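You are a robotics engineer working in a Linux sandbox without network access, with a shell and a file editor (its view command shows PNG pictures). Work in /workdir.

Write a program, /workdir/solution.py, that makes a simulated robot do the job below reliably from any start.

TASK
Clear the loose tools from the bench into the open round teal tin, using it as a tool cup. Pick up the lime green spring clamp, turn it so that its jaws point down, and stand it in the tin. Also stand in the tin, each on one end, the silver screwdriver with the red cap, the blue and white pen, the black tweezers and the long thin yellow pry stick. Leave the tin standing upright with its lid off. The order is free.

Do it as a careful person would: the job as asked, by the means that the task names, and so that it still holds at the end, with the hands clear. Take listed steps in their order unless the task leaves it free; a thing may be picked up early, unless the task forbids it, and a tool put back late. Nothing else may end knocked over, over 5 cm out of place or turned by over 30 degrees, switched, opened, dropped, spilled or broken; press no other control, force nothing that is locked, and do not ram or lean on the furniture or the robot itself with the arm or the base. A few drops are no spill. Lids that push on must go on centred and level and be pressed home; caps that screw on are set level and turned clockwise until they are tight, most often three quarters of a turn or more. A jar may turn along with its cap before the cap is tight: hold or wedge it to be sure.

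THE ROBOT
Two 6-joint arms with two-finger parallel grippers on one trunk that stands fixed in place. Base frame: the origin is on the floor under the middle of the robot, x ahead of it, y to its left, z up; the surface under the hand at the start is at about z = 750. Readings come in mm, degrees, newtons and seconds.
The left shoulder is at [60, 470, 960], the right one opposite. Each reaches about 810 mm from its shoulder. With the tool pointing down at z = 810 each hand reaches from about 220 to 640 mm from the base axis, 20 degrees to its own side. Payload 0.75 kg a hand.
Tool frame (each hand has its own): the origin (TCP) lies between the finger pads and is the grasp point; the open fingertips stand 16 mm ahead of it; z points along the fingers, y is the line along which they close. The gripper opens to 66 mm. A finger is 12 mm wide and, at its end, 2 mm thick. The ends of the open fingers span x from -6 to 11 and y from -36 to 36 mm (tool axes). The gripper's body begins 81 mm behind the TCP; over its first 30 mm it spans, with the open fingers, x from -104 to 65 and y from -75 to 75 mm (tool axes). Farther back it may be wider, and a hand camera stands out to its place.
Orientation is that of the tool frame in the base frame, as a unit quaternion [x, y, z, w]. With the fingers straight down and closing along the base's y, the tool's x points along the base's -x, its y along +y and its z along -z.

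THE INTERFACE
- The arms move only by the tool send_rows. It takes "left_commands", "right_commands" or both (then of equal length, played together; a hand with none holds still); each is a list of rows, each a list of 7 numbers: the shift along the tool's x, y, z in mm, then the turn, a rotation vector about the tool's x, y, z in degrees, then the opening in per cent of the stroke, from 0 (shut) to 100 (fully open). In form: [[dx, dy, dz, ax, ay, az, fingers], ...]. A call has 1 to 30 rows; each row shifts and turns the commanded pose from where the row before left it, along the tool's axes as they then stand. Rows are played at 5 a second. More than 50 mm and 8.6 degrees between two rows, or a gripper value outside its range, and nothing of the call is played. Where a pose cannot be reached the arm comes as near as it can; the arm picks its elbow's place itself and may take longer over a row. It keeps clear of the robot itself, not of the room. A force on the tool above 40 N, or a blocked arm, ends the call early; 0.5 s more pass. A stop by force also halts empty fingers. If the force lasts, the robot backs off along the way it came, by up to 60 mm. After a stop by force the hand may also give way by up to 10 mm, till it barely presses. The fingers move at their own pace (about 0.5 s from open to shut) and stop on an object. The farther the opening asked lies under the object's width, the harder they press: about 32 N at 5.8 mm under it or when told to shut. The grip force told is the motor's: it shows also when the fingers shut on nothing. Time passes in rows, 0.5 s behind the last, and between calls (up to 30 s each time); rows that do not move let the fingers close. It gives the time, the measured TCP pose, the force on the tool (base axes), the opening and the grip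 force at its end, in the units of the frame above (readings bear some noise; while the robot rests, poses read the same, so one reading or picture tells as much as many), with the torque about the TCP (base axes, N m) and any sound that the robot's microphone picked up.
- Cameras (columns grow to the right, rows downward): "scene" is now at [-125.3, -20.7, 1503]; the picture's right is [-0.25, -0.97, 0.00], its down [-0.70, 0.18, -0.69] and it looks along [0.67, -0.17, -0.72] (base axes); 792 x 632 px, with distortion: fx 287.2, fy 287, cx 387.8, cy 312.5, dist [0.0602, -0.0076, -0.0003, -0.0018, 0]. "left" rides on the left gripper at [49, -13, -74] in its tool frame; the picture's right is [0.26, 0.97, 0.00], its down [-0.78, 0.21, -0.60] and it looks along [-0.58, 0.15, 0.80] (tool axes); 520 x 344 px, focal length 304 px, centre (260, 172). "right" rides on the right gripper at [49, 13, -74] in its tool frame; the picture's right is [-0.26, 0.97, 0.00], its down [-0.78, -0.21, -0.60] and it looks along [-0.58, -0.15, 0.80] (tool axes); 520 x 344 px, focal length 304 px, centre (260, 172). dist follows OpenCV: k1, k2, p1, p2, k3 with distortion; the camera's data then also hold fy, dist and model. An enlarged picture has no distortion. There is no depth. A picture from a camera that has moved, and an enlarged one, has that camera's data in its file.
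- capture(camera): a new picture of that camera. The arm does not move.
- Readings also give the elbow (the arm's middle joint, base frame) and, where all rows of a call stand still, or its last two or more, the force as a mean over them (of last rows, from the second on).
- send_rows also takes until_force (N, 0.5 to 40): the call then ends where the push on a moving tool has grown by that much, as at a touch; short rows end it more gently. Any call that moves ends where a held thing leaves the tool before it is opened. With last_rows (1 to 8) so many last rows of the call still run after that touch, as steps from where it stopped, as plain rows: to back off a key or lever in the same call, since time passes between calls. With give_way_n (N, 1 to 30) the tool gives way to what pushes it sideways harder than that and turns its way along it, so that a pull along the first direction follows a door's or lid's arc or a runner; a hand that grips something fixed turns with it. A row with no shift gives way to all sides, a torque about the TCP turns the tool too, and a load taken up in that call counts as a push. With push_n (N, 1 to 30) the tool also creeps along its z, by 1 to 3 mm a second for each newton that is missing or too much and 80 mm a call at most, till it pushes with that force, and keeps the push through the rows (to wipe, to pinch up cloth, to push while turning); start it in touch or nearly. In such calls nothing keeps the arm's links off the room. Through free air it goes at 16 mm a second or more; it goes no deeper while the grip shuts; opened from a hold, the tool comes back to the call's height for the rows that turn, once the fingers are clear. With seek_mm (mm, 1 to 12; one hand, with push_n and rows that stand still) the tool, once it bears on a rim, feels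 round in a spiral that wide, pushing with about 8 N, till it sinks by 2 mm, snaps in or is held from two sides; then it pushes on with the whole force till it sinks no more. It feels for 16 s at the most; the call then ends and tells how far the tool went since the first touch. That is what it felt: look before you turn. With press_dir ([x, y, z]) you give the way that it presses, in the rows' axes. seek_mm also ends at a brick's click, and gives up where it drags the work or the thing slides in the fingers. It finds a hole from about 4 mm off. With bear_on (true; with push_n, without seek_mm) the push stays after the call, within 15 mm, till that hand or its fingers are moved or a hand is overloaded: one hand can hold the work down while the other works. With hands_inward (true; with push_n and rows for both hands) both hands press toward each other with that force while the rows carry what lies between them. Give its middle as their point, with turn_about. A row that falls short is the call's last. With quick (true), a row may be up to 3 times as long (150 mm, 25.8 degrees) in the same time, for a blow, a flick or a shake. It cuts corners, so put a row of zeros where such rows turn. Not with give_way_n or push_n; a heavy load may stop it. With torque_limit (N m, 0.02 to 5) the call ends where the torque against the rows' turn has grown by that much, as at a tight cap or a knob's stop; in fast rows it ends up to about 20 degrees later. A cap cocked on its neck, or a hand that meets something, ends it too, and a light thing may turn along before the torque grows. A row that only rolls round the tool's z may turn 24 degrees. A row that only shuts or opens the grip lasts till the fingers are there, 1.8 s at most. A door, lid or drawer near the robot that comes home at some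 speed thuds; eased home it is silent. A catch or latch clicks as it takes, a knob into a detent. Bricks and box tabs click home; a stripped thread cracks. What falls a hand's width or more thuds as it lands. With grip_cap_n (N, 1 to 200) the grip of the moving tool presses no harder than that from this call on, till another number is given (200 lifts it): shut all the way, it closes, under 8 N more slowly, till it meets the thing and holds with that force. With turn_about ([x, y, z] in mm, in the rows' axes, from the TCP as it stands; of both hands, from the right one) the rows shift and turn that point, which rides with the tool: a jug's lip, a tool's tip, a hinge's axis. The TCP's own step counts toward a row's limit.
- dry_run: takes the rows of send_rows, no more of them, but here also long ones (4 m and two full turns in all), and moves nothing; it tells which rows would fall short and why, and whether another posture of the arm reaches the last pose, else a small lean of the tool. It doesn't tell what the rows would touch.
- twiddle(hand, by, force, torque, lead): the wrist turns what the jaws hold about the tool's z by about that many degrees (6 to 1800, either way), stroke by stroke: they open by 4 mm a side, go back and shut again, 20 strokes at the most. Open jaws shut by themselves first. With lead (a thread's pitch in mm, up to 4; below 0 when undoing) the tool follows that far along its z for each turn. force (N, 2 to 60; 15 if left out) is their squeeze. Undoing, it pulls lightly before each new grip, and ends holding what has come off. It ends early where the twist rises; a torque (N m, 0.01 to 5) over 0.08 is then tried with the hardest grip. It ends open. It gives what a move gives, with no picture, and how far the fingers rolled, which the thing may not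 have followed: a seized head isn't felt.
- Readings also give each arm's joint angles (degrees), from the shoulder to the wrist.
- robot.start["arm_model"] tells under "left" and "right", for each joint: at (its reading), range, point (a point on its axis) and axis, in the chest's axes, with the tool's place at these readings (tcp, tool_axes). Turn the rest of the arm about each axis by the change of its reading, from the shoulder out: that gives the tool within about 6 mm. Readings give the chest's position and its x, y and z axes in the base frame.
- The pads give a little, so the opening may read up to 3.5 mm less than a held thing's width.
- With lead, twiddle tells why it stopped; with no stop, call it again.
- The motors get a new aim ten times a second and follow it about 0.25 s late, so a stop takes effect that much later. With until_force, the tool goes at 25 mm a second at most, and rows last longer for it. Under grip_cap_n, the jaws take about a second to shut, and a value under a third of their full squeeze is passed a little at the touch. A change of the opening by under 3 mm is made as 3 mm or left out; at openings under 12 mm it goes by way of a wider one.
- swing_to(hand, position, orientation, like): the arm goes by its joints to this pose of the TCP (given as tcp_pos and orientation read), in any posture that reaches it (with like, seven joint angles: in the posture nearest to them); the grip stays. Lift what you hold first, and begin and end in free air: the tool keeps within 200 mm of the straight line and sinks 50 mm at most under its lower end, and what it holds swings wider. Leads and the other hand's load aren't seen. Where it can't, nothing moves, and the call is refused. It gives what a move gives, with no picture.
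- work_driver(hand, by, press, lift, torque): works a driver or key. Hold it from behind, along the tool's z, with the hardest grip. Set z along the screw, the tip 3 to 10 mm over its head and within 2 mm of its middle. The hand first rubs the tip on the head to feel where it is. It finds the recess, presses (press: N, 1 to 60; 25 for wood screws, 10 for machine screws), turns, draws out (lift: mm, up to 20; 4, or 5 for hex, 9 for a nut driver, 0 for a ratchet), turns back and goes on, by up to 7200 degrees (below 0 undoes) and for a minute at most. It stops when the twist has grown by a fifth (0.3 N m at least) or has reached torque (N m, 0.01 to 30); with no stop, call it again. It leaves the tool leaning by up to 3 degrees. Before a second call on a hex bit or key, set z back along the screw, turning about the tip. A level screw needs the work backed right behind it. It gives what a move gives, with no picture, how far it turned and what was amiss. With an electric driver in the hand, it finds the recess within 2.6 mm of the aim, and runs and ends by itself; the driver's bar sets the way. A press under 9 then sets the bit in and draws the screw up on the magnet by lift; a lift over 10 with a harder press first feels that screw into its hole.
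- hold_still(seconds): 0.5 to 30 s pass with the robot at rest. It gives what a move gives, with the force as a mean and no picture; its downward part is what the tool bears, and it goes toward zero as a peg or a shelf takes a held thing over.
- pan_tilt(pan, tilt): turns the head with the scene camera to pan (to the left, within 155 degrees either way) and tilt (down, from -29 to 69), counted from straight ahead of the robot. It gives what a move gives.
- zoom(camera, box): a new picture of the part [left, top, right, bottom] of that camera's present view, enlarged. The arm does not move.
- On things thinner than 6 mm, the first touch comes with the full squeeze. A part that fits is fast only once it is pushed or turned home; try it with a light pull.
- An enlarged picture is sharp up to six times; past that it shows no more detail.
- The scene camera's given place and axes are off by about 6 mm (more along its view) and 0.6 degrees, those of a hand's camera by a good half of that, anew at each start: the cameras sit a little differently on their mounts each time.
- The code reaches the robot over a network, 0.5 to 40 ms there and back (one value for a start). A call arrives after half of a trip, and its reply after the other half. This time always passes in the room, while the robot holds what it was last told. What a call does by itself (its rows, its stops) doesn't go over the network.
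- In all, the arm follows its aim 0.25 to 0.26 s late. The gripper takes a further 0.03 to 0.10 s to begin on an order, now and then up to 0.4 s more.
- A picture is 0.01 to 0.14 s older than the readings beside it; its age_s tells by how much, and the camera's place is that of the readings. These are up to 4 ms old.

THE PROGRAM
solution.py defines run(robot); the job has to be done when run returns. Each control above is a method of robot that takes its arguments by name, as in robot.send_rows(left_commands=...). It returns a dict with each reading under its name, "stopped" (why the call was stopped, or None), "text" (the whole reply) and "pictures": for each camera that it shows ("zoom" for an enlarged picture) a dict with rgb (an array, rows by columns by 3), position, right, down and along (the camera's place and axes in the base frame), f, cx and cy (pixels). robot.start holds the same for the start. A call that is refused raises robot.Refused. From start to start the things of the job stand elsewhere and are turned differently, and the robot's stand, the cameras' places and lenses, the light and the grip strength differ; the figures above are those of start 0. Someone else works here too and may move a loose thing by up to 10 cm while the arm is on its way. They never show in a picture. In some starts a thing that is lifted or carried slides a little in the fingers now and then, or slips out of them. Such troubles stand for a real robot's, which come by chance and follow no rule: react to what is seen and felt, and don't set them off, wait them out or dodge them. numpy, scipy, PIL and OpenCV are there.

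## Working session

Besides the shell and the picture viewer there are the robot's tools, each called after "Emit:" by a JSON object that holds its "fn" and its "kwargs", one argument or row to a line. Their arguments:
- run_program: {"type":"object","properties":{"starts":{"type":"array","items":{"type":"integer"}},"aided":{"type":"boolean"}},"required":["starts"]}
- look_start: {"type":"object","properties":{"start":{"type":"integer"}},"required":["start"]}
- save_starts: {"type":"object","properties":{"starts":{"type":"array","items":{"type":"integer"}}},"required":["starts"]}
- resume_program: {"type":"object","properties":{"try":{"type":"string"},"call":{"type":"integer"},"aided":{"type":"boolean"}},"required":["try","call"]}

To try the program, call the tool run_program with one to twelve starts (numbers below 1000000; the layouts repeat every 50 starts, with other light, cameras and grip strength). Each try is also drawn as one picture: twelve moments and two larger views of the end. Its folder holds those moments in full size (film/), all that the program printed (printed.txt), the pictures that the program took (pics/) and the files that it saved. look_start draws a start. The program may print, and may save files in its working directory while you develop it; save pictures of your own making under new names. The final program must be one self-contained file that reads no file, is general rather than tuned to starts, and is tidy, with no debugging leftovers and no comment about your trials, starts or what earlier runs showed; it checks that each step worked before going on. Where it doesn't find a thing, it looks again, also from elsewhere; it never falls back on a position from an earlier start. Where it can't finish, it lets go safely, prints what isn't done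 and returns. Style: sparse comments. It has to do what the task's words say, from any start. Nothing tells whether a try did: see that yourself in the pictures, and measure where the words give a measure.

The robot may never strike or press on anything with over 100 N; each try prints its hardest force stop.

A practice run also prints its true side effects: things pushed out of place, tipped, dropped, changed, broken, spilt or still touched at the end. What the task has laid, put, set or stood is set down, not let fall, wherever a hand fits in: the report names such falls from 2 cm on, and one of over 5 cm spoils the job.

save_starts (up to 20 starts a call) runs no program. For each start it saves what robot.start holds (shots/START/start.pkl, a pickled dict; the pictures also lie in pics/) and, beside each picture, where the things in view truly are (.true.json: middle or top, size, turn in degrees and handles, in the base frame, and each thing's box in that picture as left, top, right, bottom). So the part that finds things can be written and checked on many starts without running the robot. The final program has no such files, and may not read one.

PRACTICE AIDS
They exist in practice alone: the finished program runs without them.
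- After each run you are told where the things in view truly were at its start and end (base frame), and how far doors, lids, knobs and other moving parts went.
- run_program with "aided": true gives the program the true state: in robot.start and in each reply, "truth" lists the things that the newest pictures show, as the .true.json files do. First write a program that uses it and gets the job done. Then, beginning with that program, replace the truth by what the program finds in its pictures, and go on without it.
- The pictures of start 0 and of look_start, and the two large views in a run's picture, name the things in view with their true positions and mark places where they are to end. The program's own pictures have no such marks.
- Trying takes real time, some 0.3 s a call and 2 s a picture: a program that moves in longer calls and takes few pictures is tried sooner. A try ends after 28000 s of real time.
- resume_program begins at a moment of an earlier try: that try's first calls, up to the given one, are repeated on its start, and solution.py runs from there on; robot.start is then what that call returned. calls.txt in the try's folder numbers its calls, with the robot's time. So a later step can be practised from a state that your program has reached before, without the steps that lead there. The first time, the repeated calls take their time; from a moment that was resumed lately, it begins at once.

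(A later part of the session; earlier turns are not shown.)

```bash
cd /workdir && ls && wc -l src/*.py solution.py && cat build.sh && cat src/job.py
```

```text
__pycache__
build.sh
chk.py
ds.py
ev.py
fe.py
lay.py
lg.sh
mont.py
ortho.py
pics
plat.py
runs
shots
show.py
solution.py
src
start0
sv.py
t1.py
t10.py
t11.py
t12.py
t2.py
t3.py
t4.py
t5.py
t6.py
t7.py
t8.py
t9.py
tc.py
tplan.py
tplan2.py
tt.py
tv.py
v
    96 src/arm.py
   106 src/cam.py
    88 src/cam_old.py
   104 src/dbg.py
    21 src/exp.py
   342 src/job.py
   131 src/kin.py
   402 src/plan.py
   366 src/plan_old.py
   171 src/proto.py
   333 src/see.py
    41 src/t1.py
    51 src/t2.py
  1514 solution.py
  3766 total
#!/bin/sh
cd /workdir; cat src/kin.py src/plan.py src/arm.py src/cam.py src/see.py src/job.py > solution.py
[ "$1" = final ] || cat src/dbg.py >> solution.py
python -m pyflakes solution.py 2>/dev/null; python -m py_compile solution.py


# ---------------------------------------------------------------- the job

class Setback(Exception):
    """A step did not work out; the job goes on from a fresh look at the bench."""


class Job:
    def __init__(self, robot):
        self.robot, self.bench = robot, Bench()
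        self.arms = {hand: Arm(robot, hand) for hand in SIDE}
        self.scene = None
        self.misaim = {hand: np.zeros(3) for hand in SIDE}
        self.misses = dict.fromkeys(TOOLS, 0)
        self.unseen = set()
        self.taken = None

    def other(self, arm):
        return self.arms["left" if arm.hand == "right" else "right"]

    def travel(self, arm, q, grasp=None):
        """Takes the arm to a posture, with the tool of that grasp or else with open fingers."""
        other = self.other(arm)
        for _ in range(3):
            width, load = (arm.width, grasp.load()) if grasp else (66, None)
            path = route(self.bench, arm.hand, arm.q, q, width, load, arm_balls(other.hand, other.q))
            arrived = arm.follow(path, None if grasp else 66)
            if grasp:
                self.check_hold(arm)
            if arrived:
                return
            arm.line(arm.p + 40 * UP, fresh=True)
        raise Setback("the arm is hindered")

    def park(self, arm):
        if np.abs(arm.q - PARK).max() > 5:
            self.travel(arm, PARK)
            arm.resync()

    def check_hold(self, arm):
        if arm.width < 1.0:
            self.taken = None
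            raise Setback("it is not in the fingers")

    def photo(self, arm):
        view = View(self.robot.capture(camera=arm.hand)["pictures"][arm.hand])
        view.hide_fingers(arm)
        return view

    def look_ahead(self):
        self.scene = View(self.robot.capture(camera="scene")["pictures"]["scene"])

    def zoom(self, centre, half):
        uv = self.scene.project(box_corners(np.asarray(centre, float), np.asarray(half, float)))
        low, high = uv.min(0), uv.max(0)
        size = np.clip(max((high - low) / self.scene.size), 1 / 7, 1) * self.scene.size
        corner = np.clip((low + high - size) / 2, 0, self.scene.size - size)
        reply = self.robot.zoom(camera="scene", box=[int(v) for v in (*corner, *(corner + size))])
        return View(reply["pictures"]["zoom"])

    def further_views(self):
        """Pictures of the outskirts of the work area, then from the hands, which see behind things."""
        for x, y in ((620, -420), (680, 60), (620, 520), (380, -480), (380, 560)):
            yield self.zoom((x, y, BENCH), (190, 250, 0))
        if self.bench.room is None:
            return
        for hand, y in (("right", -300), ("right", -100), ("left", 100), ("left", 350)):
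            arm = self.arms[hand]
            outward = unit([480, y, 0] - SHOULDER[hand] * [1, 1, 0])
            R = turn("z", bearing(outward) + 180) @ turn("x", 180) @ turn("y", 8)
            self.travel(arm, ik(hand, np.array([480, y, BENCH + 220]) - 60 * outward, R))
            view = self.photo(arm)
            self.park(arm)
            yield view

    def move_tin(self, place):
        for tool in self.bench.standing.values():
            tool.foot = tool.foot + place - self.bench.tin
        self.bench.tin = place

    def find_tin(self, views):
        place, value = max((tin_near([view], spots_of(view, "teal", TIN_RIM, 4000)) for view in views), key=lambda f: f[1])
        found = value > 0.36 or value > 0.2 and self.bench.tin is not None and np.linalg.norm(place - self.bench.tin) < 15
        if found:
            self.move_tin(place)
        return found

    def find_tools(self, views):
        """Seeks the tools that are not known to be in the tin; looks further while one is missing or in doubt."""
        bench = self.bench
        free = ndimage.maximum_filter(bench.room, 13) > 20
        best = {name: 0.6 if name in bench.standing else 0.3 for name in TOOLS if name not in bench.standing or name in self.unseen}
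        for count, view in enumerate(itertools.chain(views, self.further_views()), 1):
            hide_tin(bench, view)
            for name in best:
                tool, value = lying_anywhere(view, name, lambda p: chart_value(free, p))
                if value > best[name]:
                    best[name], bench.lying[name] = value, tool
                    bench.standing.pop(name, None)
            if count >= len(views):
                best = {name: value for name, value in best.items() if value < 0.55}
                if not best:
                    break

    def survey(self):
        bench = self.bench
        self.look_ahead()
        views = [self.zoom((480, y, BENCH), (205, 260, 0)) for y in (-170, 280)]
        if not (self.find_tin(views) or any(self.find_tin([view]) for view in self.further_views())):
            return False
        for view in views:
            hide_tin(bench, view)
        lid, value = max(map(find_lid, views), key=lambda f: f[1])
        bench.lid, bench.lying = lid if value > 0.6 else None, {}
        draw_charts(bench, self.scene)
        self.find_tools(views)
        draw_charts(bench, self.scene)
        return True

    def pick(self, grasp, tool):
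        """Lifts the tool; returns how far from its surveyed place the hand found it."""
        arm = self.arms[grasp.hand]
        p, R = grasp.pose(tool)
        self.travel(arm, ik(arm.hand, p + 50 * UP, R))
        seen, value = lying_near([self.photo(arm)], tool, 16, 6)
        if value < 0.18 or np.linalg.norm(grasp.pose(seen)[0] - p) > 45 or seen.axis @ tool.axis < 0.95:
            raise Setback("it is not where it was")
        for _ in range(3):
            p, R = grasp.pose(seen)
            arm.line(p + 24 * UP, R, step=10, opening=grasp.opening)
            arm.line(p + 16 * UP, R, step=5)
            seen, value = lying_near([self.photo(arm)], seen, 5, 2.5)
            p = grasp.pose(seen)[0]
            astray = np.linalg.norm((p - arm.p)[:2])
            if value < 0.15 or astray < 4:
                break
        if value < 0.15 or astray > 9:
            raise Setback("the hand is not over it")
        arm.feel(p - 12 * UP)
        # Closing in two stages centres the tool, and lets the fingertips settle on the bench beside it.
        halfway = max(14, grasp.opening - 0.5 * abs(grasp.skew) - 14)
        arm.grip(halfway, 2, rise=4)
        arm.grip(0, 5, rise=tip_height(0, grasp.roll, 8) - tip_height(0, grasp.roll, grasp.opening))
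        self.taken = (grasp, arm.p, arm.R)
        arm.line(arm.p + 50 * UP, step=10, fresh=True)
        self.check_hold(arm)
        return seen.middle - tool.middle

    def lay(self, grasp, p, R):
        arm = self.arms[grasp.hand]
        self.travel(arm, ik(arm.hand, p + 45 * UP, R), grasp)
        arm.line(p + 12 * UP, R, step=10)
        arm.feel(p - 14 * UP)
        arm.grip(0, 2, rise=12)
        arm.grip(max(grasp.opening, arm.width + 16), 3)
        self.taken = None
        arm.line(arm.p + 50 * UP, step=12, fresh=True)

    def relay(self, grasp, tool, spot):
        shift = self.pick(grasp, tool)
        p, R = grasp_pose(spot, grasp.end, grasp.reach, grasp.tilt, 0, 0, 10)
        self.lay(grasp, p + 0.6 * shift, R)

    def tin_zoom(self, tin):
        return self.zoom(tin + [10, 0, 135], (45, 60, 135))

    def watch(self, arm):
        """Looks at the tin and its contents with the head and with the free hand; returns both views."""
        bench = self.bench
        spot = bench.tin
        scene = self.tin_zoom(spot)
        if not self.find_tin([scene]):
            if not self.find_tin([self.zoom(spot + [0, 0, 30], (150, 150, 30))]):
                raise Setback("the tin is not in sight")
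        if np.linalg.norm(bench.tin - spot) > 20:
            return None
        target = bench.tin + [0, 0, 92]
        for _ in range(3):
            q = watch_posture(bench, arm.hand, target + self.misaim[arm.hand])
            if q is None:
                break
            if np.abs(q - arm.q).max() > 3:
                self.travel(arm, q)
            side = self.photo(arm)
            position, axes = side.position, side.axes
            if align_on_tin(side, bench.tin) < 0.35:
                self.misaim[arm.hand] = RANDOM.normal(size=3) * 20
                continue
            misaim = position + axes @ side.axes.T @ (target - side.position) - target
            change, self.misaim[arm.hand] = misaim - self.misaim[arm.hand], misaim
            if np.linalg.norm(np.cross(change, unit(target - position))) < 25:
                self.check_contents([scene, side])
                return [scene, side], spot
        raise Setback("the free hand does not see the tin")

    def check_contents(self, views):
        for name, tool in self.bench.standing.items():
            seen, value = standing_near(views, tool, self.bench.tin, 8)
            self.unseen.discard(name)
            if value > (0.6 if name == "clamp" else 0.07):
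                self.bench.standing[name] = seen
            else:
                self.unseen.add(name)

    def waiting_pose(self, grasp):
        """The held tool upright beside the tin, higher than all that is in it."""
        azimuth = AZIMUTHS[azimuth_costs(self.bench, grasp).argmin()]
        R = grasp.upright(azimuth, np.array([10.0, 0, 0]))
        foot = self.bench.tin * [1, 1, 0] - 75 * heading(SIDE[grasp.hand] * azimuth) + (self.bench.top() + 32) * UP
        return ik(grasp.hand, foot - R @ grasp.foot, R)

    def measure_hold(self, grasp, earlier, spot, off, askew):
        """Corrects the grasp's idea of where the tool hangs, from both cameras."""
        arm = self.arms[grasp.hand]
        self.check_hold(arm)
        views = [view.since(old, spot) for view, old in zip([self.tin_zoom(spot), self.photo(self.other(arm))], earlier)]
        tin, value = tin_near(views, self.bench.tin[None])
        if value < 0.25 or np.linalg.norm(tin - self.bench.tin) > 5:
            return False
        for wider in (1, 2.5):
            tool, value = held_near(views, grasp.hanging(arm.p, arm.R), grasp.reach, self.bench.tin, wider * off, wider * askew)
            if value > 0.12:
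                grasp.foot, grasp.toward = arm.R.T @ (tool.foot - arm.p), -arm.R.T @ tool.rise
                return True
        return False

    def lower_in(self, grasp, earlier, spot, blocked):
        """One try at the floor of the tin; returns whether the tool's foot got there."""
        arm, bench = self.arms[grasp.hand], self.bench
        high = bench.top() + 30

        def foot():
            return arm.p + arm.R @ grasp.foot

        def hold_at(z, step):
            arm.line(floor + rise * (z - TIN_FLOOR) / rise[2] - R @ grasp.foot, R, step)

        floor, R, rise = way_in(bench, grasp, blocked)
        hold_at(high, 20)
        if not self.measure_hold(grasp, earlier, spot, 12, 5):
            return False
        floor, R, rise = way_in(bench, grasp, blocked)
        hold_at(high - 3, 12)
        hold_at(TIN_RIM + 24, 10)
        if self.measure_hold(grasp, earlier, spot, 3, 2):
            hold_at(foot()[2] - 3, 8)
            # The clamp is so short that the fingers would reach the rim if it were pressed to the floor.
            arm.feel(floor + (9 if grasp.name == "clamp" else -8) * rise, rise, grasp.foot, 3.0)
            self.check_hold(arm)
            if foot()[2] < TIN_FLOOR + min(10 + 2 * len(blocked), 16):
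                return True
            blocked.append(foot())
        arm.line(arm.p + rise * (high - foot()[2]) / rise[2], step=10, fresh=True)
        return False

    def stand(self, grasp, tool):
        arm, bench = self.arms[grasp.hand], self.bench
        self.pick(grasp, tool)
        blocked = []
        for _ in range(10):
            self.travel(arm, self.waiting_pose(grasp), grasp)
            watched = self.watch(self.other(arm))
            if watched and self.lower_in(grasp, *watched, blocked):
                break
        else:
            raise Setback("no way into the tin was found")
        bench.standing[tool.name] = grasp.hanging(arm.p, arm.R)
        del bench.lying[tool.name]
        arm.grip(0, 2, rise=10)
        arm.grip(40 if tool.name == "clamp" else arm.width + 18, 4)
        self.taken = None
        arm.line(arm.p - 30 * arm.R[:, 2] + 25 * UP, step=8, fresh=True)
        arm.line(arm.p - 45 * arm.R[:, 2] + 30 * UP)
        self.watch(self.other(arm))

    def next_step(self, name):
        """Stands the tool in the tin, or else moves it, or one that a fuller tin would hem in, to a better place."""
        bench, tool, misses = self.bench, self.bench.lying[name], self.misses[name]
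        for later in bench.lying.values():
            if name != "clamp" and later is not tool and not self.misses[later.name] and hemmed_in(bench, later):
                cost, grasp, spot = best_relay(bench, later, True)
                if grasp:
                    return later.name, lambda: self.relay(grasp, later, spot)
        for spare in (8, 1):
            final = best_final(bench, tool, misses=misses, spare=spare)
            cost, grasp, spot = (np.inf, None, None) if final and final.cost < 3.5 else best_relay(bench, tool, misses=misses, spare=spare)
            if final and final.cost < cost + 2:
                return name, lambda: self.stand(final, tool)
            if grasp:
                return name, lambda: self.relay(grasp, tool, spot)
        return name, None

    def clear_hands(self):
        """Lays a tool still in hand back where it was taken, and parks both arms."""
        if self.taken:
            self.park(self.other(self.arms[self.taken[0].hand]))
            try:
                self.lay(*self.taken)
            except Setback:
                pass
        for arm in sorted(self.arms.values(), key=lambda a: -SIDE[a.hand] * a.p[1]):
            if arm.p[2] < BENCH + 40:
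                arm.line(arm.p + 40 * UP, step=10, fresh=True)
            self.park(arm)

    def run(self):
        for arm in self.arms.values():
            arm.follow(joint_path(arm.hand, [arm.q, PARK]), 66)
        self.robot.pan_tilt(pan=5, tilt=50)
        for _ in range(30):
            if not self.survey():
                print("The tin is not to be seen standing on the bench.")
                break
            to_do = [name for name in TOOLS if name in self.bench.lying and self.misses[name] < 6]
            if not to_do:
                break
            name, step = self.next_step(min(to_do, key=lambda n: self.misses[n] // 3))
            try:
                if step is None:
                    raise Setback("no hand can get at it")
                step()
            except Setback as setback:
                self.misses[name] += 1
                print(f"{name}: {setback}")
            self.clear_hands()

    def report(self):
        for name in TOOLS:
            if name not in self.bench.standing:
                print(f"Not done: the {name} is not in the tin.")
            elif name in self.unseen:
                print(f"The {name} was stood in the tin, but could not be seen there afterwards.")


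def run(robot):
    job = Job(robot)
    try:
        job.run()
    except (Setback, robot.Refused) as trouble:
        print(f"Stopped: {trouble}")
    job.report()
```

```bash
cd /workdir && cat src/arm.py && cat ev.py tt.py
```

```text
# ---------------------------------------------------------------- arms

class Arm:
    """Moves one arm, leading each joint by as much as friction makes it lag."""

    def __init__(self, robot, hand):
        self.robot, self.hand = robot, hand
        self.read(robot.start)
        self.command = (self.p, self.R)
        self.sense = np.zeros(6)
        self.opening = 66.0

    def read(self, reply):
        self.p = np.array(reply[self.hand + "_tcp_pos"], float)
        self.R = Rotation.from_quat(reply[self.hand + "_orientation"]).as_matrix()
        self.q = ik(self.hand, self.p, self.R)
        self.force = np.array(reply[self.hand + "_force"], float)
        self.width = reply[self.hand + "_grip_width"]

    def lead(self, q, sense):
        reach = np.linalg.norm((arm_frames(self.hand, q)[1] - SHOULDER[self.hand])[:2])
        return sense * np.array([0.15, 0.72 if sense[1] > 0 else 0.1 + 0.0034 * reach, 0.35, 0.2, 0.3, 0.2])

    def send(self, poses, opening=None):
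        """Plays commanded poses; returns whether they all ran."""
        if opening is not None:
            self.opening = opening
        rows, ends = [], []
        p0, R0 = self.command
        for p, R in poses:
            twist = spin_of(R0.T @ R)
            n = int(max(np.linalg.norm(p - p0) / 48, np.linalg.norm(twist) / 8.4)) + 1
            for i in range(n):
                shift = (R0 @ spin(twist * i / n)).T @ (p - p0) / n
                rows.append([*map(float, shift), *map(float, twist / n), float(np.clip(self.opening / 0.66, 0, 100))])
                ends.append((p0 + (p - p0) * (i + 1) / n, R0 @ spin(twist * (i + 1) / n)))
            p0, R0 = p, R
        for i in range(0, len(rows), 30):
            reply = self.robot.send_rows(**{self.hand + "_commands": rows[i:i + 30]})
            self.read(reply)
            self.command = ends[min(i + 30, len(rows)) - 1]
            if reply["stopped"] or "short by" in reply["text"]:
                self.command, self.sense = (self.p, self.R), np.zeros(6)
                return False
        return True

    def follow(self, path, opening=None, fresh=False):
        trim = np.clip(ik(self.hand, *self.command) - self.q - self.lead(self.q, self.sense), -0.6, 0.6) * (not fresh)
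        poses, turning_point, before = [], self.q, self.sense
        for q in path:
            moved = np.abs(q - turning_point) > 0.07
            self.sense = np.where(moved, np.sign(q - turning_point), self.sense)
            turning_point = np.where(moved, q, turning_point)
            kept = trim * (self.sense == before) * np.exp(-np.abs(q - self.q) / 12)
            poses.append(fk(self.hand, q + self.lead(q, self.sense) + kept))
        return self.send(poses, opening)

    def line(self, p, R=None, step=20.0, opening=None, fresh=False):
        R = self.R if R is None else R
        twist = spin_of(R @ self.R.T)
        n = int(max(np.linalg.norm(p - self.p) / step, np.linalg.norm(twist) / (0.25 * step))) + 1
        parts = np.linspace(0, 1, n + 1)[1:, None]
        path = ik(self.hand, self.p + parts * (p - self.p), spin(parts * twist) @ self.R)
        return self.follow(path, opening, fresh)

    def resync(self):
        """Makes up for any drift between the robot's commanded pose and the one kept here."""
        p, R = fk(self.hand, self.q + self.lead(self.q, self.sense))
        if np.linalg.norm(self.command[0] - p) > 7 or np.linalg.norm(spin_of(self.command[1] @ R.T)) > 1.5:
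            self.command = (p, R)

    def grip(self, opening, rows, rise=0.0):
        """Sets the fingers. A small rise of the command takes weight off the hand without lifting it."""
        if not self.send([(self.command[0] + rise * UP, self.command[1])] * rows, opening):
            self.send([self.command] * rows)

    def feel(self, end, rise=UP, point=np.zeros(3), step=2.0):
        """Leads a point of the tool frame down the line that rises from end, until something holds the hand back."""
        self.line(self.p - step * rise)
        lags, forces, steered = [], [], np.zeros(3)
        for _ in range(8 + int((self.p + self.R @ point - end) @ rise / step)):
            offset = self.p + self.R @ point - end
            if offset[2] < 0:
                return
            lags.append(self.p[2] - self.command[0][2])
            forces.append(self.force[2])
            steer = np.clip(steered - 0.45 * (offset - rise * offset[2] / rise[2]), -7, 7) - steered
            steered += steer
            if not self.send([(self.command[0] - step * rise + steer, self.command[1])]):
                return
            behind = self.p[2] - self.command[0][2] - np.median(lags[-6:])
            harder = self.force[2] - np.median(forces[-6:])
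            if len(lags) > 1 and (behind > 1 and harder > 3 or behind > 7):
                return
"""Anomalies in the logs of tries."""
import sys,re,glob
for d in sys.argv[1:]:
    L=open(d+'/log.txt').read().splitlines(); out=[]; cur=''
    for l in L:
        w=l.split()
        if len(w)<2: continue
        if w[1]=='PICK': cur=w[2][:3]+w[3][0].upper(); out.append(cur)
        elif w[1]=='RELAY': out.append('relay')
        elif w[1]=='SETBACK': out.append('<<%s:%s>>'%(w[0],' '.join(w[2:])))
        elif w[1]=='STOP': out.append('<<%s:STOP %s>>'%(w[0],' '.join(w[6:16])))
        elif w[1]=='NOT': z=float(w[-1].strip(']')); out.append('<%s:notin %s>'%(w[0],'%.0f'%z if z>-500 else 'unseen'))
        elif w[1]=='DOWN': out.append('z%.0f'%float(w[-1].strip(']')))
        elif w[1]=='tight': out.append('<%s:tight %s>'%(w[0],' '.join(w[3:])))
        elif w[1]=='felt' and w[2]=='False' and not (cur[:3]=='cla' and float(l.split(']')[0].split()[-1])<-50): out.append('<%s:nofeel>'%w[0])
        elif w[1]=='held' and float(w[2])<0.22: out.append('<%s:held %s>'%(w[0],w[2]))
        elif w[1]=='near' and float(w[2])<0.25: out.append('<%s:near %s>'%(w[0],w[2]))
        elif w[1]=='align' and float(w[2])<0.5: out.append('<%s:align %s>'%(w[0],w[2]))
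        elif w[1]=='in' and float(w[3])<(0.7 if w[2]=='clamp' else 0.08): out.append('<%s:%s %s>'%(w[0],w[2][:3],w[3]))
        elif w[1]=='RESYNC': out.append('<%s:resync>'%w[0])
        elif w[1]=='END': out.append(w[2])
        elif w[1].startswith('Traceback'): out.append('<<TRACEBACK>>')
    print(d.split('/')[-1],' '.join(out))
"""tin's true place and turn through a try"""
import sys,pickle
for d in sys.argv[1:]:
    M=pickle.load(open(d+'/meta.pkl','rb')); out=[]; last=None
    L=[l.split() for l in open(d+'/log.txt')]; picks=[(int(w[0]),w[2][:3]) for w in L if len(w)>2 and w[1]=='PICK']
    for m in M:
        for t in m['truth']:
            if t.get('name')=='teal tin':
                c=t.get('top',t.get('centre'))
                cur=(c[0],c[1],t['yaw'])
                if last is None: last=cur
                dd=[cur[0]-last[0],cur[1]-last[1],(cur[2]-last[2]+180)%360-180]
                if max(map(abs,dd))>1.5:
                    out.append('%d%s(%.0f,%.0f|%.0f)'%(m['n'],([p for n,p in picks if n<=m['n']] or ['-'])[-1],*dd)); last=cur
    print(d.split('/')[-1],*out)
```

Emit:
{"fn": "run_program", "kwargs": {
  "starts": [52,54,16,56,57,58,59,60],
  "aided": true
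}}

```text
start 52: the program ran to its end; ended at 482 s after 408 calls; force stops 0; side effects: none; picture: runs/021_start52/film.png
truly, at the start (base frame, mm): lime spring clamp middle [543.0, -166.0, 755.0], turned 56.0 degrees; teal tin top [533.0, 45.0, 754.0], turned -128.0 degrees; red capped screwdriver middle [416.0, 32.0, 755.0], turned -27.0 degrees; blue pen middle [391.0, -76.0, 755.0], turned 63.0 degrees; black tweezers middle [406.0, 161.0, 754.0], turned 56.0 degrees; yellow pry stick middle [551.0, 170.0, 752.0], turned -84.0 degrees; black tweezers leg middle [410.0, 159.0, 754.0], turned to -0.0 degrees (shut 0.0, open 4.0); red capped screwdriver swivel middle [474.0, 3.0, 755.0], turned to -0.0 degrees (shut 0.0, open 360.0); teal tin lid middle [550.0, 280.0, 755.0], turned -90.0 degrees; teal tin middle [533.0, 45.0, 781.0], turned -128.0 degrees; clamp arm middle [556.0, -175.0, 755.0], turned to -0.0 degrees (shut 0.0, open 28.0); heating plate switch middle [663.0, 210.0, 782.0], turned to -9.0 degrees (shut -9.0, open 9.0); glue brush middle [620.0, -162.0, 754.0], turned -90.0 degrees; shielded earpiece speaker middle [647.0, 280.0, 754.0], turned -88.0 degrees; heat dial middle [653.0, 64.0, 779.0], turned to 0.0 degrees (shut 0.0, open 180.0); test button middle [645.0, -75.0, 773.0], slid to -0.0 (shut 0.0, open 2.0)
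truly, at the end (base frame, mm): lime spring clamp middle [527.0, 61.0, 793.0], turned 74.0 degrees; teal tin top [535.0, 47.0, 754.0], turned -126.0 degrees; red capped screwdriver middle [548.0, 43.0, 802.0], turned 8.0 degrees; blue pen middle [553.0, 35.0, 812.0], turned -172.0 degrees; black tweezers middle [543.0, 51.0, 800.0], turned -166.0 degrees; yellow pry stick middle [554.0, 50.0, 806.0], turned -168.0 degrees; small glue cap middle [425.0, 579.0, 751.0], turned -90.0 degrees; squeezed glue tube middle [498.0, 544.0, 757.0], turned -90.0 degrees; pink pick middle [592.0, 570.0, 761.0], turned -28.0 degrees; right white box middle [592.0, 582.0, 778.0], turned -93.0 degrees; large foam tray middle [521.0, 699.0, 761.0], turned -95.0 degrees; white tablet frame middle [511.0, 703.0, 753.0], turned -96.0 degrees; removed phone display middle [624.0, 619.0, 807.0], turned -128.0 degrees; purple pick case middle [612.0, 558.0, 758.0], turned -93.0 degrees; teal tin lid middle [550.0, 280.0, 755.0], turned -90.0 degrees; blue test board middle [623.0, 444.0, 757.0], turned -44.0 degrees
truly, parts that move: black tweezers leg turns from 0 (shut) to 4 (open) degrees: -0 at the start, -0 to 3.9 on the way, -0 at the end; red capped screwdriver swivel turns from 0 (shut) to 360 (open) degrees: -0 at the start, -46.7 to -0 on the way, -21.4 at the end; clamp arm turns from 0 (shut) to 28 (open) degrees: -0 at the start, -0 to 28 on the way, -0 at the end; heating plate switch turns from -9 (shut) to 9 (open) degrees: -9 at the start, -9 to -9 on the way, -9 at the end; heat dial turns from 0 (shut) to 180 (open) degrees: 0 at the start, 0 to 0 on the way, 0 at the end; test button slides from 0 (shut) to 2 (open) mm: -0 at the start, -0 to -0 on the way, -0 at the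 end; curing button slides from 0 (shut) to 2 (open) mm: -0 at the start, -0 to -0 on the way, -0 at the end; cleaner start button slides from 0 (shut) to 2 (open) mm: -0 at the start, -0 to -0 on the way, -0 at the end

start 54: the program ran to its end; ended at 504 s after 409 calls; force stops 0; side effects: none; picture: runs/021_start54/film.png
truly, at the start (base frame, mm): lime spring clamp middle [523.0, -205.0, 755.0], turned -126.0 degrees; teal tin top [555.0, 61.0, 754.0], turned -148.0 degrees; red capped screwdriver middle [404.0, 115.0, 755.0], turned -9.0 degrees; blue pen middle [425.0, -247.0, 755.0], turned 43.0 degrees; black tweezers middle [591.0, 216.0, 754.0], turned 159.0 degrees; yellow pry stick middle [391.0, 343.0, 752.0], turned 45.0 degrees; clamp arm middle [510.0, -196.0, 755.0], turned to -0.0 degrees (shut 0.0, open 28.0); glue brush middle [620.0, -112.0, 754.0], turned -90.0 degrees; teal tin middle [555.0, 61.0, 781.0], turned -148.0 degrees; red capped screwdriver swivel middle [469.0, 105.0, 755.0], turned to -0.0 degrees (shut 0.0, open 360.0); test button middle [645.0, -25.0, 773.0], slid to -0.0 (shut 0.0, open 2.0); logic board middle [635.0, -210.0, 751.0], turned -86.0 degrees; logic board middle [635.0, -285.0, 751.0], turned -95.0 degrees; charging pad middle [695.0, -118.0, 755.0], turned -90.0 degrees; speaker tester middle [675.0, 5.0, 763.0], turned -90.0 degrees; glue pot lid middle [638.0, -353.0, 766.0], turned -90.0 degrees
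truly, at the end (base frame, mm): lime spring clamp middle [562.0, 45.0, 792.0], turned -92.0 degrees; teal tin top [555.0, 61.0, 754.0], turned -147.0 degrees; red capped screwdriver middle [568.0, 66.0, 803.0], turned -9.0 degrees; blue pen middle [573.0, 73.0, 813.0], turned 170.0 degrees; black tweezers middle [565.0, 53.0, 799.0], turned -11.0 degrees; yellow pry stick middle [570.0, 59.0, 802.0], turned -9.0 degrees; squeezed glue tube middle [498.0, 594.0, 757.0], turned -90.0 degrees; teal tin lid middle [550.0, 330.0, 755.0], turned -90.0 degrees; pink pick middle [592.0, 620.0, 761.0], turned -28.0 degrees; right white box middle [592.0, 632.0, 778.0], turned -93.0 degrees; blue test board middle [623.0, 494.0, 757.0], turned -44.0 degrees; white film scrap middle [521.0, 740.0, 763.0], turned -60.0 degrees; curing button middle [670.0, -490.0, 813.0], slid to -0.0 (shut 0.0, open 2.0); large foam tray middle [521.0, 749.0, 761.0], turned -95.0 degrees; removed phone display middle [624.0, 669.0, 807.0], turned -128.0 degrees; white tablet frame middle [511.0, 753.0, 753.0], turned -96.0 degrees
truly, parts that move: clamp arm turns from 0 (shut) to 28 (open) degrees: -0 at the start, -0 to 28 on the way, -0 at the end; red capped screwdriver swivel turns from 0 (shut) to 360 (open) degrees: -0 at the start, -6 to -0 on the way, -6 at the end; test button slides from 0 (shut) to 2 (open) mm: -0 at the start, -0 to -0 on the way, -0 at the end; curing button slides from 0 (shut) to 2 (open) mm: -0 at the start, -0 to -0 on the way, -0 at the end; cleaner start button slides from 0 (shut) to 2 (open) mm: -0 at the start, -0 to -0 on the way, -0 at the end; heat dial turns from 0 (shut) to 180 (open) degrees: 0 at the start, 0 to 0 on the way, 0 at the end; black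 tweezers leg turns from 0 (shut) to 4 (open) degrees: -0 at the start, -0 to 3.9 on the way, -0 at the end; heating plate switch turns from -9 (shut) to 9 (open) degrees: -9 at the start, -9 to -9 on the way, -9 at the end

start 16: the program ran to its end; ended at 442 s after 369 calls; force stops 0; side effects: none; picture: runs/021_start16/film.png
truly, at the start (base frame, mm): lime spring clamp middle [507.0, 5.0, 755.0], turned -84.0 degrees; teal tin top [588.0, 29.0, 754.0], turned -12.0 degrees; red capped screwdriver middle [455.0, 145.0, 754.0], turned 177.0 degrees; blue pen middle [472.0, -224.0, 755.0], turned 54.0 degrees; black tweezers middle [619.0, 202.0, 754.0], turned -4.0 degrees; yellow pry stick middle [493.0, 330.0, 752.0], turned 47.0 degrees; red capped screwdriver swivel middle [391.0, 149.0, 754.0], turned to 0.0 degrees (shut 0.0, open 360.0); teal tin lid middle [600.0, 330.0, 755.0], turned -90.0 degrees; clamp arm middle [491.0, 3.0, 755.0], turned to -0.0 degrees (shut 0.0, open 28.0); black tweezers leg middle [619.0, 198.0, 754.0], turned to -0.0 degrees (shut 0.0, open 4.0); teal tin middle [588.0, 29.0, 781.0], turned -12.0 degrees; heating plate switch middle [713.0, 260.0, 782.0], turned to -9.0 degrees (shut -9.0, open 9.0); heat dial middle [703.0, 114.0, 779.0], turned to 0.0 degrees (shut 0.0, open 180.0); shielded earpiece speaker middle [697.0, 330.0, 754.0], turned -88.0 degrees
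truly, at the end (base frame, mm): lime spring clamp middle [594.0, 12.0, 792.0], turned -175.0 degrees; teal tin top [584.0, 28.0, 754.0], turned -13.0 degrees; red capped screwdriver middle [598.0, 31.0, 802.0], turned -16.0 degrees; blue pen middle [604.0, 39.0, 812.0], turned 163.0 degrees; black tweezers middle [594.0, 22.0, 799.0], turned 167.0 degrees; yellow pry stick middle [584.0, 17.0, 810.0], turned -27.0 degrees; small glue cap middle [475.0, 629.0, 751.0], turned -90.0 degrees; squeezed glue tube middle [548.0, 594.0, 757.0], turned -90.0 degrees; teal tin lid middle [600.0, 330.0, 755.0], turned -90.0 degrees; pink pick middle [642.0, 620.0, 761.0], turned -28.0 degrees; right white box middle [642.0, 632.0, 778.0], turned -93.0 degrees; large foam tray middle [571.0, 749.0, 761.0], turned -95.0 degrees; blue test board middle [673.0, 494.0, 757.0], turned -44.0 degrees; white tablet frame middle [561.0, 753.0, 753.0], turned -96.0 degrees
truly, parts that move: red capped screwdriver swivel turns from 0 (shut) to 360 (open) degrees: 0 at the start, -2.4 to 0 on the way, -2.4 at the end; clamp arm turns from 0 (shut) to 28 (open) degrees: -0 at the start, -0 to 28 on the way, -0 at the end; black tweezers leg turns from 0 (shut) to 4 (open) degrees: -0 at the start, -0 to 3.9 on the way, -0 at the end; heating plate switch turns from -9 (shut) to 9 (open) degrees: -9 at the start, -9 to -9 on the way, -9 at the end; heat dial turns from 0 (shut) to 180 (open) degrees: 0 at the start, 0 to 0 on the way, 0 at the end; test button slides from 0 (shut) to 2 (open) mm: -0 at the start, -0 to -0 on the way, -0 at the end; cleaner lid turns from 0 (shut) to 105 (open) degrees: -0 at the start, -0 to -0 on the way, -0 at the end
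The screwdriver was stood in the tin, but could not be seen there afterwards.

start 56: the program ran to its end; ended at 421 s after 348 calls; force stops 0; side effects: none; picture: runs/021_start56/film.png
truly, at the start (base frame, mm): lime spring clamp middle [465.0, -92.0, 755.0], turned 150.0 degrees; teal tin top [415.0, 33.0, 754.0], turned 105.0 degrees; red capped screwdriver middle [332.0, 69.0, 755.0], turned 107.0 degrees; blue pen middle [454.0, -213.0, 755.0], turned -81.0 degrees; black tweezers middle [519.0, 162.0, 754.0], turned -34.0 degrees; yellow pry stick middle [390.0, 270.0, 752.0], turned -144.0 degrees; teal tin lid middle [500.0, 330.0, 755.0], turned -90.0 degrees; black tweezers leg middle [517.0, 158.0, 754.0], turned to -0.0 degrees (shut 0.0, open 4.0); heating plate switch middle [613.0, 260.0, 782.0], turned to -9.0 degrees (shut -9.0, open 9.0); teal tin middle [415.0, 33.0, 781.0], turned 105.0 degrees; shielded earpiece speaker middle [597.0, 330.0, 754.0], turned -88.0 degrees; clamp arm middle [472.0, -77.0, 755.0], turned to -0.0 degrees (shut 0.0, open 28.0); clear mixed flex bag middle [623.0, 332.0, 754.0]; slim earpiece speaker middle [625.0, 331.0, 753.0], turned -91.0 degrees; heat dial middle [603.0, 114.0, 779.0], turned to 0.0 degrees (shut 0.0, open 180.0); charging port middle [646.0, 332.0, 754.0], turned 91.0 degrees
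truly, at the end (base frame, mm): lime spring clamp middle [407.0, 49.0, 793.0], turned 54.0 degrees; teal tin top [415.0, 34.0, 754.0], turned 105.0 degrees; red capped screwdriver middle [428.0, 25.0, 803.0], turned 7.0 degrees; blue pen middle [430.0, 18.0, 820.0], turned -161.0 degrees; black tweezers middle [425.0, 36.0, 799.0], turned -177.0 degrees; yellow pry stick middle [431.0, 31.0, 802.0], turned 5.0 degrees; squeezed glue tube middle [448.0, 594.0, 757.0], turned -90.0 degrees; teal tin lid middle [500.0, 330.0, 755.0], turned -90.0 degrees; pink pick middle [542.0, 620.0, 761.0], turned -28.0 degrees; right white box middle [542.0, 632.0, 778.0], turned -93.0 degrees; blue test board middle [573.0, 494.0, 757.0], turned -44.0 degrees; curing button middle [620.0, -490.0, 813.0], slid to -0.0 (shut 0.0, open 2.0); removed phone display middle [574.0, 669.0, 807.0], turned -128.0 degrees; white film scrap middle [471.0, 740.0, 763.0], turned -60.0 degrees; glue pot lid middle [588.0, -353.0, 766.0], turned -90.0 degrees; large foam tray middle [471.0, 749.0, 761.0], turned -95.0 degrees
truly, parts that move: black tweezers leg turns from 0 (shut) to 4 (open) degrees: -0 at the start, -0 to 3.9 on the way, -0 at the end; heating plate switch turns from -9 (shut) to 9 (open) degrees: -9 at the start, -9 to -9 on the way, -9 at the end; clamp arm turns from 0 (shut) to 28 (open) degrees: -0 at the start, -0 to 28 on the way, -0 at the end; heat dial turns from 0 (shut) to 180 (open) degrees: 0 at the start, 0 to 0 on the way, 0 at the end; test button slides from 0 (shut) to 2 (open) mm: -0 at the start, -0 to -0 on the way, -0 at the end; curing button slides from 0 (shut) to 2 (open) mm: -0 at the start, -0 to -0 on the way, -0 at the end; red capped screwdriver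 swivel turns from 0 (shut) to 360 (open) degrees: -0 at the start, -11.8 to -0 on the way, -11.7 at the end
clamp: it is not in the fingers
The stick was stood in the tin, but could not be seen there afterwards.

start 57: the program ran to its end; ended at 454 s after 371 calls; force stops 0; side effects: none; picture: runs/021_start57/film.png
truly, at the start (base frame, mm): lime spring clamp middle [525.0, -204.0, 755.0], turned -127.0 degrees; teal tin top [575.0, 180.0, 754.0], turned -75.0 degrees; red capped screwdriver middle [419.0, 81.0, 755.0], turned 141.0 degrees; blue pen middle [482.0, -84.0, 755.0], turned -57.0 degrees; black tweezers middle [368.0, 215.0, 754.0], turned -113.0 degrees; yellow pry stick middle [444.0, 320.0, 752.0], turned 102.0 degrees; black tweezers leg middle [364.0, 217.0, 754.0], turned to -0.0 degrees (shut 0.0, open 4.0); teal tin lid middle [550.0, 330.0, 755.0], turned -90.0 degrees; teal tin middle [575.0, 180.0, 781.0], turned -75.0 degrees; red capped screwdriver swivel middle [368.0, 122.0, 755.0], turned to -0.0 degrees (shut 0.0, open 360.0); heating plate switch middle [663.0, 260.0, 782.0], turned to -9.0 degrees (shut -9.0, open 9.0); shielded earpiece speaker middle [647.0, 330.0, 754.0], turned -88.0 degrees; clear mixed flex bag middle [673.0, 332.0, 754.0]; slim earpiece speaker middle [675.0, 331.0, 753.0], turned -91.0 degrees; heat dial middle [653.0, 114.0, 779.0], turned to 0.0 degrees (shut 0.0, open 180.0); clamp arm middle [512.0, -195.0, 755.0], turned to -0.0 degrees (shut 0.0, open 28.0)
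truly, at the end (base frame, mm): lime spring clamp middle [587.0, 173.0, 792.0], turned -75.0 degrees; teal tin top [575.0, 180.0, 754.0], turned -75.0 degrees; red capped screwdriver middle [588.0, 192.0, 804.0], turned -7.0 degrees; blue pen middle [559.0, 193.0, 811.0], turned -78.0 degrees; black tweezers middle [587.0, 184.0, 802.0], turned 174.0 degrees; yellow pry stick middle [589.0, 177.0, 804.0], turned -9.0 degrees; squeezed glue tube middle [498.0, 594.0, 757.0], turned -90.0 degrees; teal tin lid middle [550.0, 330.0, 755.0], turned -90.0 degrees; pink pick middle [592.0, 620.0, 761.0], turned -28.0 degrees; right white box middle [592.0, 632.0, 778.0], turned -93.0 degrees; blue test board middle [623.0, 494.0, 757.0], turned -44.0 degrees; white film scrap middle [521.0, 740.0, 763.0], turned -60.0 degrees; curing button middle [670.0, -490.0, 813.0], slid to -0.0 (shut 0.0, open 2.0); large foam tray middle [521.0, 749.0, 761.0], turned -95.0 degrees; removed phone display middle [624.0, 669.0, 807.0], turned -128.0 degrees; white tablet frame middle [511.0, 753.0, 753.0], turned -96.0 degrees
truly, parts that move: black tweezers leg turns from 0 (shut) to 4 (open) degrees: -0 at the start, -0 to 3.9 on the way, -0 at the end; red capped screwdriver swivel turns from 0 (shut) to 360 (open) degrees: -0 at the start, -4.1 to -0 on the way, -4.1 at the end; heating plate switch turns from -9 (shut) to 9 (open) degrees: -9 at the start, -9 to -9 on the way, -9 at the end; heat dial turns from 0 (shut) to 180 (open) degrees: 0 at the start, 0 to 0 on the way, 0 at the end; clamp arm turns from 0 (shut) to 28 (open) degrees: -0 at the start, -0 to 28 on the way, -0 at the end; curing button slides from 0 (shut) to 2 (open) mm: -0 at the start, -0 to -0 on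 the way, -0 at the end; cleaner start button slides from 0 (shut) to 2 (open) mm: -0 at the start, -0 to -0 on the way, -0 at the end; test button slides from 0 (shut) to 2 (open) mm: -0 at the start, -0 to -0 on the way, -0 at the end
The screwdriver was stood in the tin, but could not be seen there afterwards.

start 58: the program ran to its end; ended at 481 s after 414 calls; force stops 0; side effects: none; picture: runs/021_start58/film.png
truly, at the start (base frame, mm): lime spring clamp middle [601.0, -154.0, 755.0], turned 42.0 degrees; teal tin top [606.0, 44.0, 754.0], turned -72.0 degrees; red capped screwdriver middle [437.0, 130.0, 755.0], turned -96.0 degrees; blue pen middle [578.0, -67.0, 755.0], turned 150.0 degrees; black tweezers middle [611.0, 179.0, 754.0], turned -170.0 degrees; yellow pry stick middle [446.0, 300.0, 752.0], turned -67.0 degrees; red capped screwdriver swivel middle [431.0, 66.0, 755.0], turned to -0.0 degrees (shut 0.0, open 360.0); teal tin lid middle [600.0, 330.0, 755.0], turned -90.0 degrees; black tweezers leg middle [611.0, 183.0, 754.0], turned to -0.0 degrees (shut 0.0, open 4.0); teal tin middle [606.0, 44.0, 781.0], turned -72.0 degrees; clamp arm middle [612.0, -165.0, 755.0], turned to -0.0 degrees (shut 0.0, open 28.0); heating plate switch middle [713.0, 260.0, 782.0], turned to -9.0 degrees (shut -9.0, open 9.0); shielded earpiece speaker middle [697.0, 330.0, 754.0], turned -88.0 degrees; heat dial middle [703.0, 114.0, 779.0], turned to 0.0 degrees (shut 0.0, open 180.0); glue brush middle [670.0, -112.0, 754.0], turned -90.0 degrees; clear mixed flex bag middle [723.0, 332.0, 754.0]
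truly, at the end (base frame, mm): lime spring clamp middle [619.0, 37.0, 792.0], turned -80.0 degrees; teal tin top [606.0, 45.0, 754.0], turned -71.0 degrees; red capped screwdriver middle [590.0, 52.0, 804.0], turned 111.0 degrees; blue pen middle [624.0, 58.0, 816.0], turned 161.0 degrees; black tweezers middle [621.0, 48.0, 802.0], turned -33.0 degrees; yellow pry stick middle [617.0, 51.0, 806.0], turned -5.0 degrees; small glue cap middle [475.0, 629.0, 751.0], turned -90.0 degrees; squeezed glue tube middle [548.0, 594.0, 757.0], turned -90.0 degrees; teal tin lid middle [600.0, 330.0, 755.0], turned -90.0 degrees; pink pick middle [642.0, 620.0, 761.0], turned -28.0 degrees; right white box middle [642.0, 631.0, 778.0], turned -93.0 degrees
truly, parts that move: red capped screwdriver swivel turns from 0 (shut) to 360 (open) degrees: -0 at the start, -1.6 to 10.8 on the way, -1.6 at the end; black tweezers leg turns from 0 (shut) to 4 (open) degrees: -0 at the start, -0 to 3.9 on the way, -0 at the end; clamp arm turns from 0 (shut) to 28 (open) degrees: -0 at the start, -0 to 28 on the way, -0 at the end; heating plate switch turns from -9 (shut) to 9 (open) degrees: -9 at the start, -9 to -9 on the way, -9 at the end; heat dial turns from 0 (shut) to 180 (open) degrees: 0 at the start, 0 to 0 on the way, 0 at the end; test button slides from 0 (shut) to 2 (open) mm: -0 at the start, -0 to -0 on the way, -0 at the end; cleaner start button slides from 0 (shut) to 2 (open) mm: -0 at the start, -0 to -0 on the way, -0 at the end

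start 59: the program ran to its end; ended at 758 s after 585 calls; force stops 0; side effects: none; picture: runs/021_start59/film.png
truly, at the start (base frame, mm): lime spring clamp middle [549.0, -87.0, 755.0], turned -151.0 degrees; teal tin top [608.0, 66.0, 754.0], turned 86.0 degrees; red capped screwdriver middle [478.0, 95.0, 755.0], turned 28.0 degrees; blue pen middle [571.0, -178.0, 755.0], turned -168.0 degrees; black tweezers middle [642.0, 279.0, 754.0], turned -179.0 degrees; yellow pry stick middle [525.0, 341.0, 752.0], turned 84.0 degrees; clamp arm middle [541.0, -73.0, 755.0], turned to -0.0 degrees (shut 0.0, open 28.0); red capped screwdriver swivel middle [535.0, 125.0, 755.0], turned to -0.0 degrees (shut 0.0, open 360.0); teal tin middle [608.0, 66.0, 781.0], turned 86.0 degrees; glue brush middle [670.0, -112.0, 754.0], turned -90.0 degrees; teal tin lid middle [600.0, 330.0, 755.0], turned -90.0 degrees; test button middle [695.0, -25.0, 773.0], slid to -0.0 (shut 0.0, open 2.0); logic board middle [685.0, -210.0, 751.0], turned -86.0 degrees; black tweezers leg middle [642.0, 283.0, 754.0], turned to -0.0 degrees (shut 0.0, open 4.0); logic board middle [685.0, -285.0, 751.0], turned -95.0 degrees; charging pad middle [745.0, -118.0, 755.0], turned -90.0 degrees
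truly, at the end (base frame, mm): lime spring clamp middle [626.0, 62.0, 792.0], turned -61.0 degrees; teal tin top [610.0, 65.0, 754.0], turned 88.0 degrees; red capped screwdriver middle [598.0, 126.0, 792.0], turned 105.0 degrees; blue pen middle [598.0, 64.0, 822.0], turned 178.0 degrees; yellow pry stick middle [604.0, 79.0, 803.0], turned 88.0 degrees; small glue cap middle [475.0, 629.0, 751.0], turned -90.0 degrees; squeezed glue tube middle [548.0, 594.0, 757.0], turned -90.0 degrees; teal tin lid middle [600.0, 330.0, 755.0], turned -90.0 degrees; pink pick middle [642.0, 620.0, 761.0], turned -28.0 degrees; right white box middle [642.0, 632.0, 778.0], turned -93.0 degrees; large foam tray middle [571.0, 749.0, 761.0], turned -95.0 degrees; blue test board middle [673.0, 494.0, 757.0], turned -44.0 degrees; white tablet frame middle [561.0, 753.0, 753.0], turned -96.0 degrees
truly, parts that move: clamp arm turns from 0 (shut) to 28 (open) degrees: -0 at the start, -0 to 28 on the way, -0 at the end; red capped screwdriver swivel turns from 0 (shut) to 360 (open) degrees: -0 at the start, -6.1 to 7.3 on the way, -6.1 at the end; test button slides from 0 (shut) to 2 (open) mm: -0 at the start, -0 to -0 on the way, -0 at the end; black tweezers leg turns from 0 (shut) to 4 (open) degrees: -0 at the start, -0 to 3.9 on the way, -0 at the end; cleaner start button slides from 0 (shut) to 2 (open) mm: -0 at the start, -0 to -0 on the way, -0 at the end; curing button slides from 0 (shut) to 2 (open) mm: -0 at the start, -0 to -0 on the way, -0 at the end; cleaner lid turns from 0 (shut) to 105 (open) degrees: -0 at the start, -0 to -0 on the way, -0 at the end; heat dial turns from 0 (shut) to 180 (open) degrees: 0 at the start, 0 to 0 on the way, 0 at the end
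screwdriver: it is not where it was
screwdriver: it is not where it was
screwdriver: it is not where it was
screwdriver: it is not where it was
screwdriver: it is not where it was
screwdriver: it is not where it was
Not done: the screwdriver is not in the tin.

start 60: the program ran to its end; ended at 511 s after 431 calls; force stops 0; side effects: none; picture: runs/021_start60/film.png
truly, at the start (base frame, mm): lime spring clamp middle [501.0, -20.0, 755.0], turned 178.0 degrees; teal tin top [460.0, 63.0, 754.0], turned 91.0 degrees; red capped screwdriver middle [447.0, 140.0, 755.0], turned -23.0 degrees; blue pen middle [465.0, -143.0, 755.0], turned 3.0 degrees; black tweezers middle [458.0, 325.0, 754.0], turned 46.0 degrees; yellow pry stick middle [371.0, 130.0, 752.0], turned -81.0 degrees; teal tin middle [460.0, 63.0, 781.0], turned 91.0 degrees; black tweezers leg middle [461.0, 321.0, 754.0], turned to -0.0 degrees (shut 0.0, open 4.0); clamp arm middle [501.0, -4.0, 755.0], turned to -0.0 degrees (shut 0.0, open 28.0); teal tin lid middle [550.0, 330.0, 755.0], turned -90.0 degrees; heating plate switch middle [663.0, 260.0, 782.0], turned to -9.0 degrees (shut -9.0, open 9.0); heat dial middle [653.0, 114.0, 779.0], turned to 0.0 degrees (shut 0.0, open 180.0); shielded earpiece speaker middle [647.0, 330.0, 754.0], turned -88.0 degrees; glue brush middle [620.0, -112.0, 754.0], turned -90.0 degrees; test button middle [645.0, -25.0, 773.0], slid to -0.0 (shut 0.0, open 2.0); clear mixed flex bag middle [673.0, 332.0, 754.0]
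truly, at the end (base frame, mm): lime spring clamp middle [451.0, 81.0, 793.0], turned 71.0 degrees; teal tin top [462.0, 68.0, 754.0], turned 95.0 degrees; red capped screwdriver middle [477.0, 63.0, 803.0], turned 20.0 degrees; blue pen middle [480.0, 55.0, 816.0], turned -162.0 degrees; black tweezers middle [471.0, 72.0, 799.0], turned -163.0 degrees; yellow pry stick middle [479.0, 70.0, 805.0], turned -160.0 degrees; squeezed glue tube middle [498.0, 594.0, 757.0], turned -90.0 degrees; teal tin lid middle [550.0, 330.0, 755.0], turned -90.0 degrees; pink pick middle [592.0, 620.0, 761.0], turned -28.0 degrees; right white box middle [592.0, 631.0, 778.0], turned -93.0 degrees; blue test board middle [623.0, 494.0, 757.0], turned -45.0 degrees; white film scrap middle [522.0, 740.0, 763.0], turned -60.0 degrees; curing button middle [670.0, -490.0, 813.0], slid to -0.0 (shut 0.0, open 2.0); large foam tray middle [521.0, 748.0, 761.0], turned -95.0 degrees; removed phone display middle [624.0, 669.0, 807.0], turned -128.0 degrees; white tablet frame middle [511.0, 753.0, 753.0], turned -96.0 degrees
truly, parts that move: black tweezers leg turns from 0 (shut) to 4 (open) degrees: -0 at the start, -0 to 3.9 on the way, 0.1 at the end; clamp arm turns from 0 (shut) to 28 (open) degrees: -0 at the start, -0 to 28 on the way, -0 at the end; heating plate switch turns from -9 (shut) to 9 (open) degrees: -9 at the start, -9 to -9 on the way, -9 at the end; heat dial turns from 0 (shut) to 180 (open) degrees: 0 at the start, 0 to 0 on the way, 0 at the end; test button slides from 0 (shut) to 2 (open) mm: -0 at the start, -0 to -0 on the way, -0 at the end; curing button slides from 0 (shut) to 2 (open) mm: -0 at the start, -0 to -0 on the way, -0 at the end; red capped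 screwdriver swivel turns from 0 (shut) to 360 (open) degrees: -0 at the start, -3.9 to 35.3 on the way, 1.2 at the end
```

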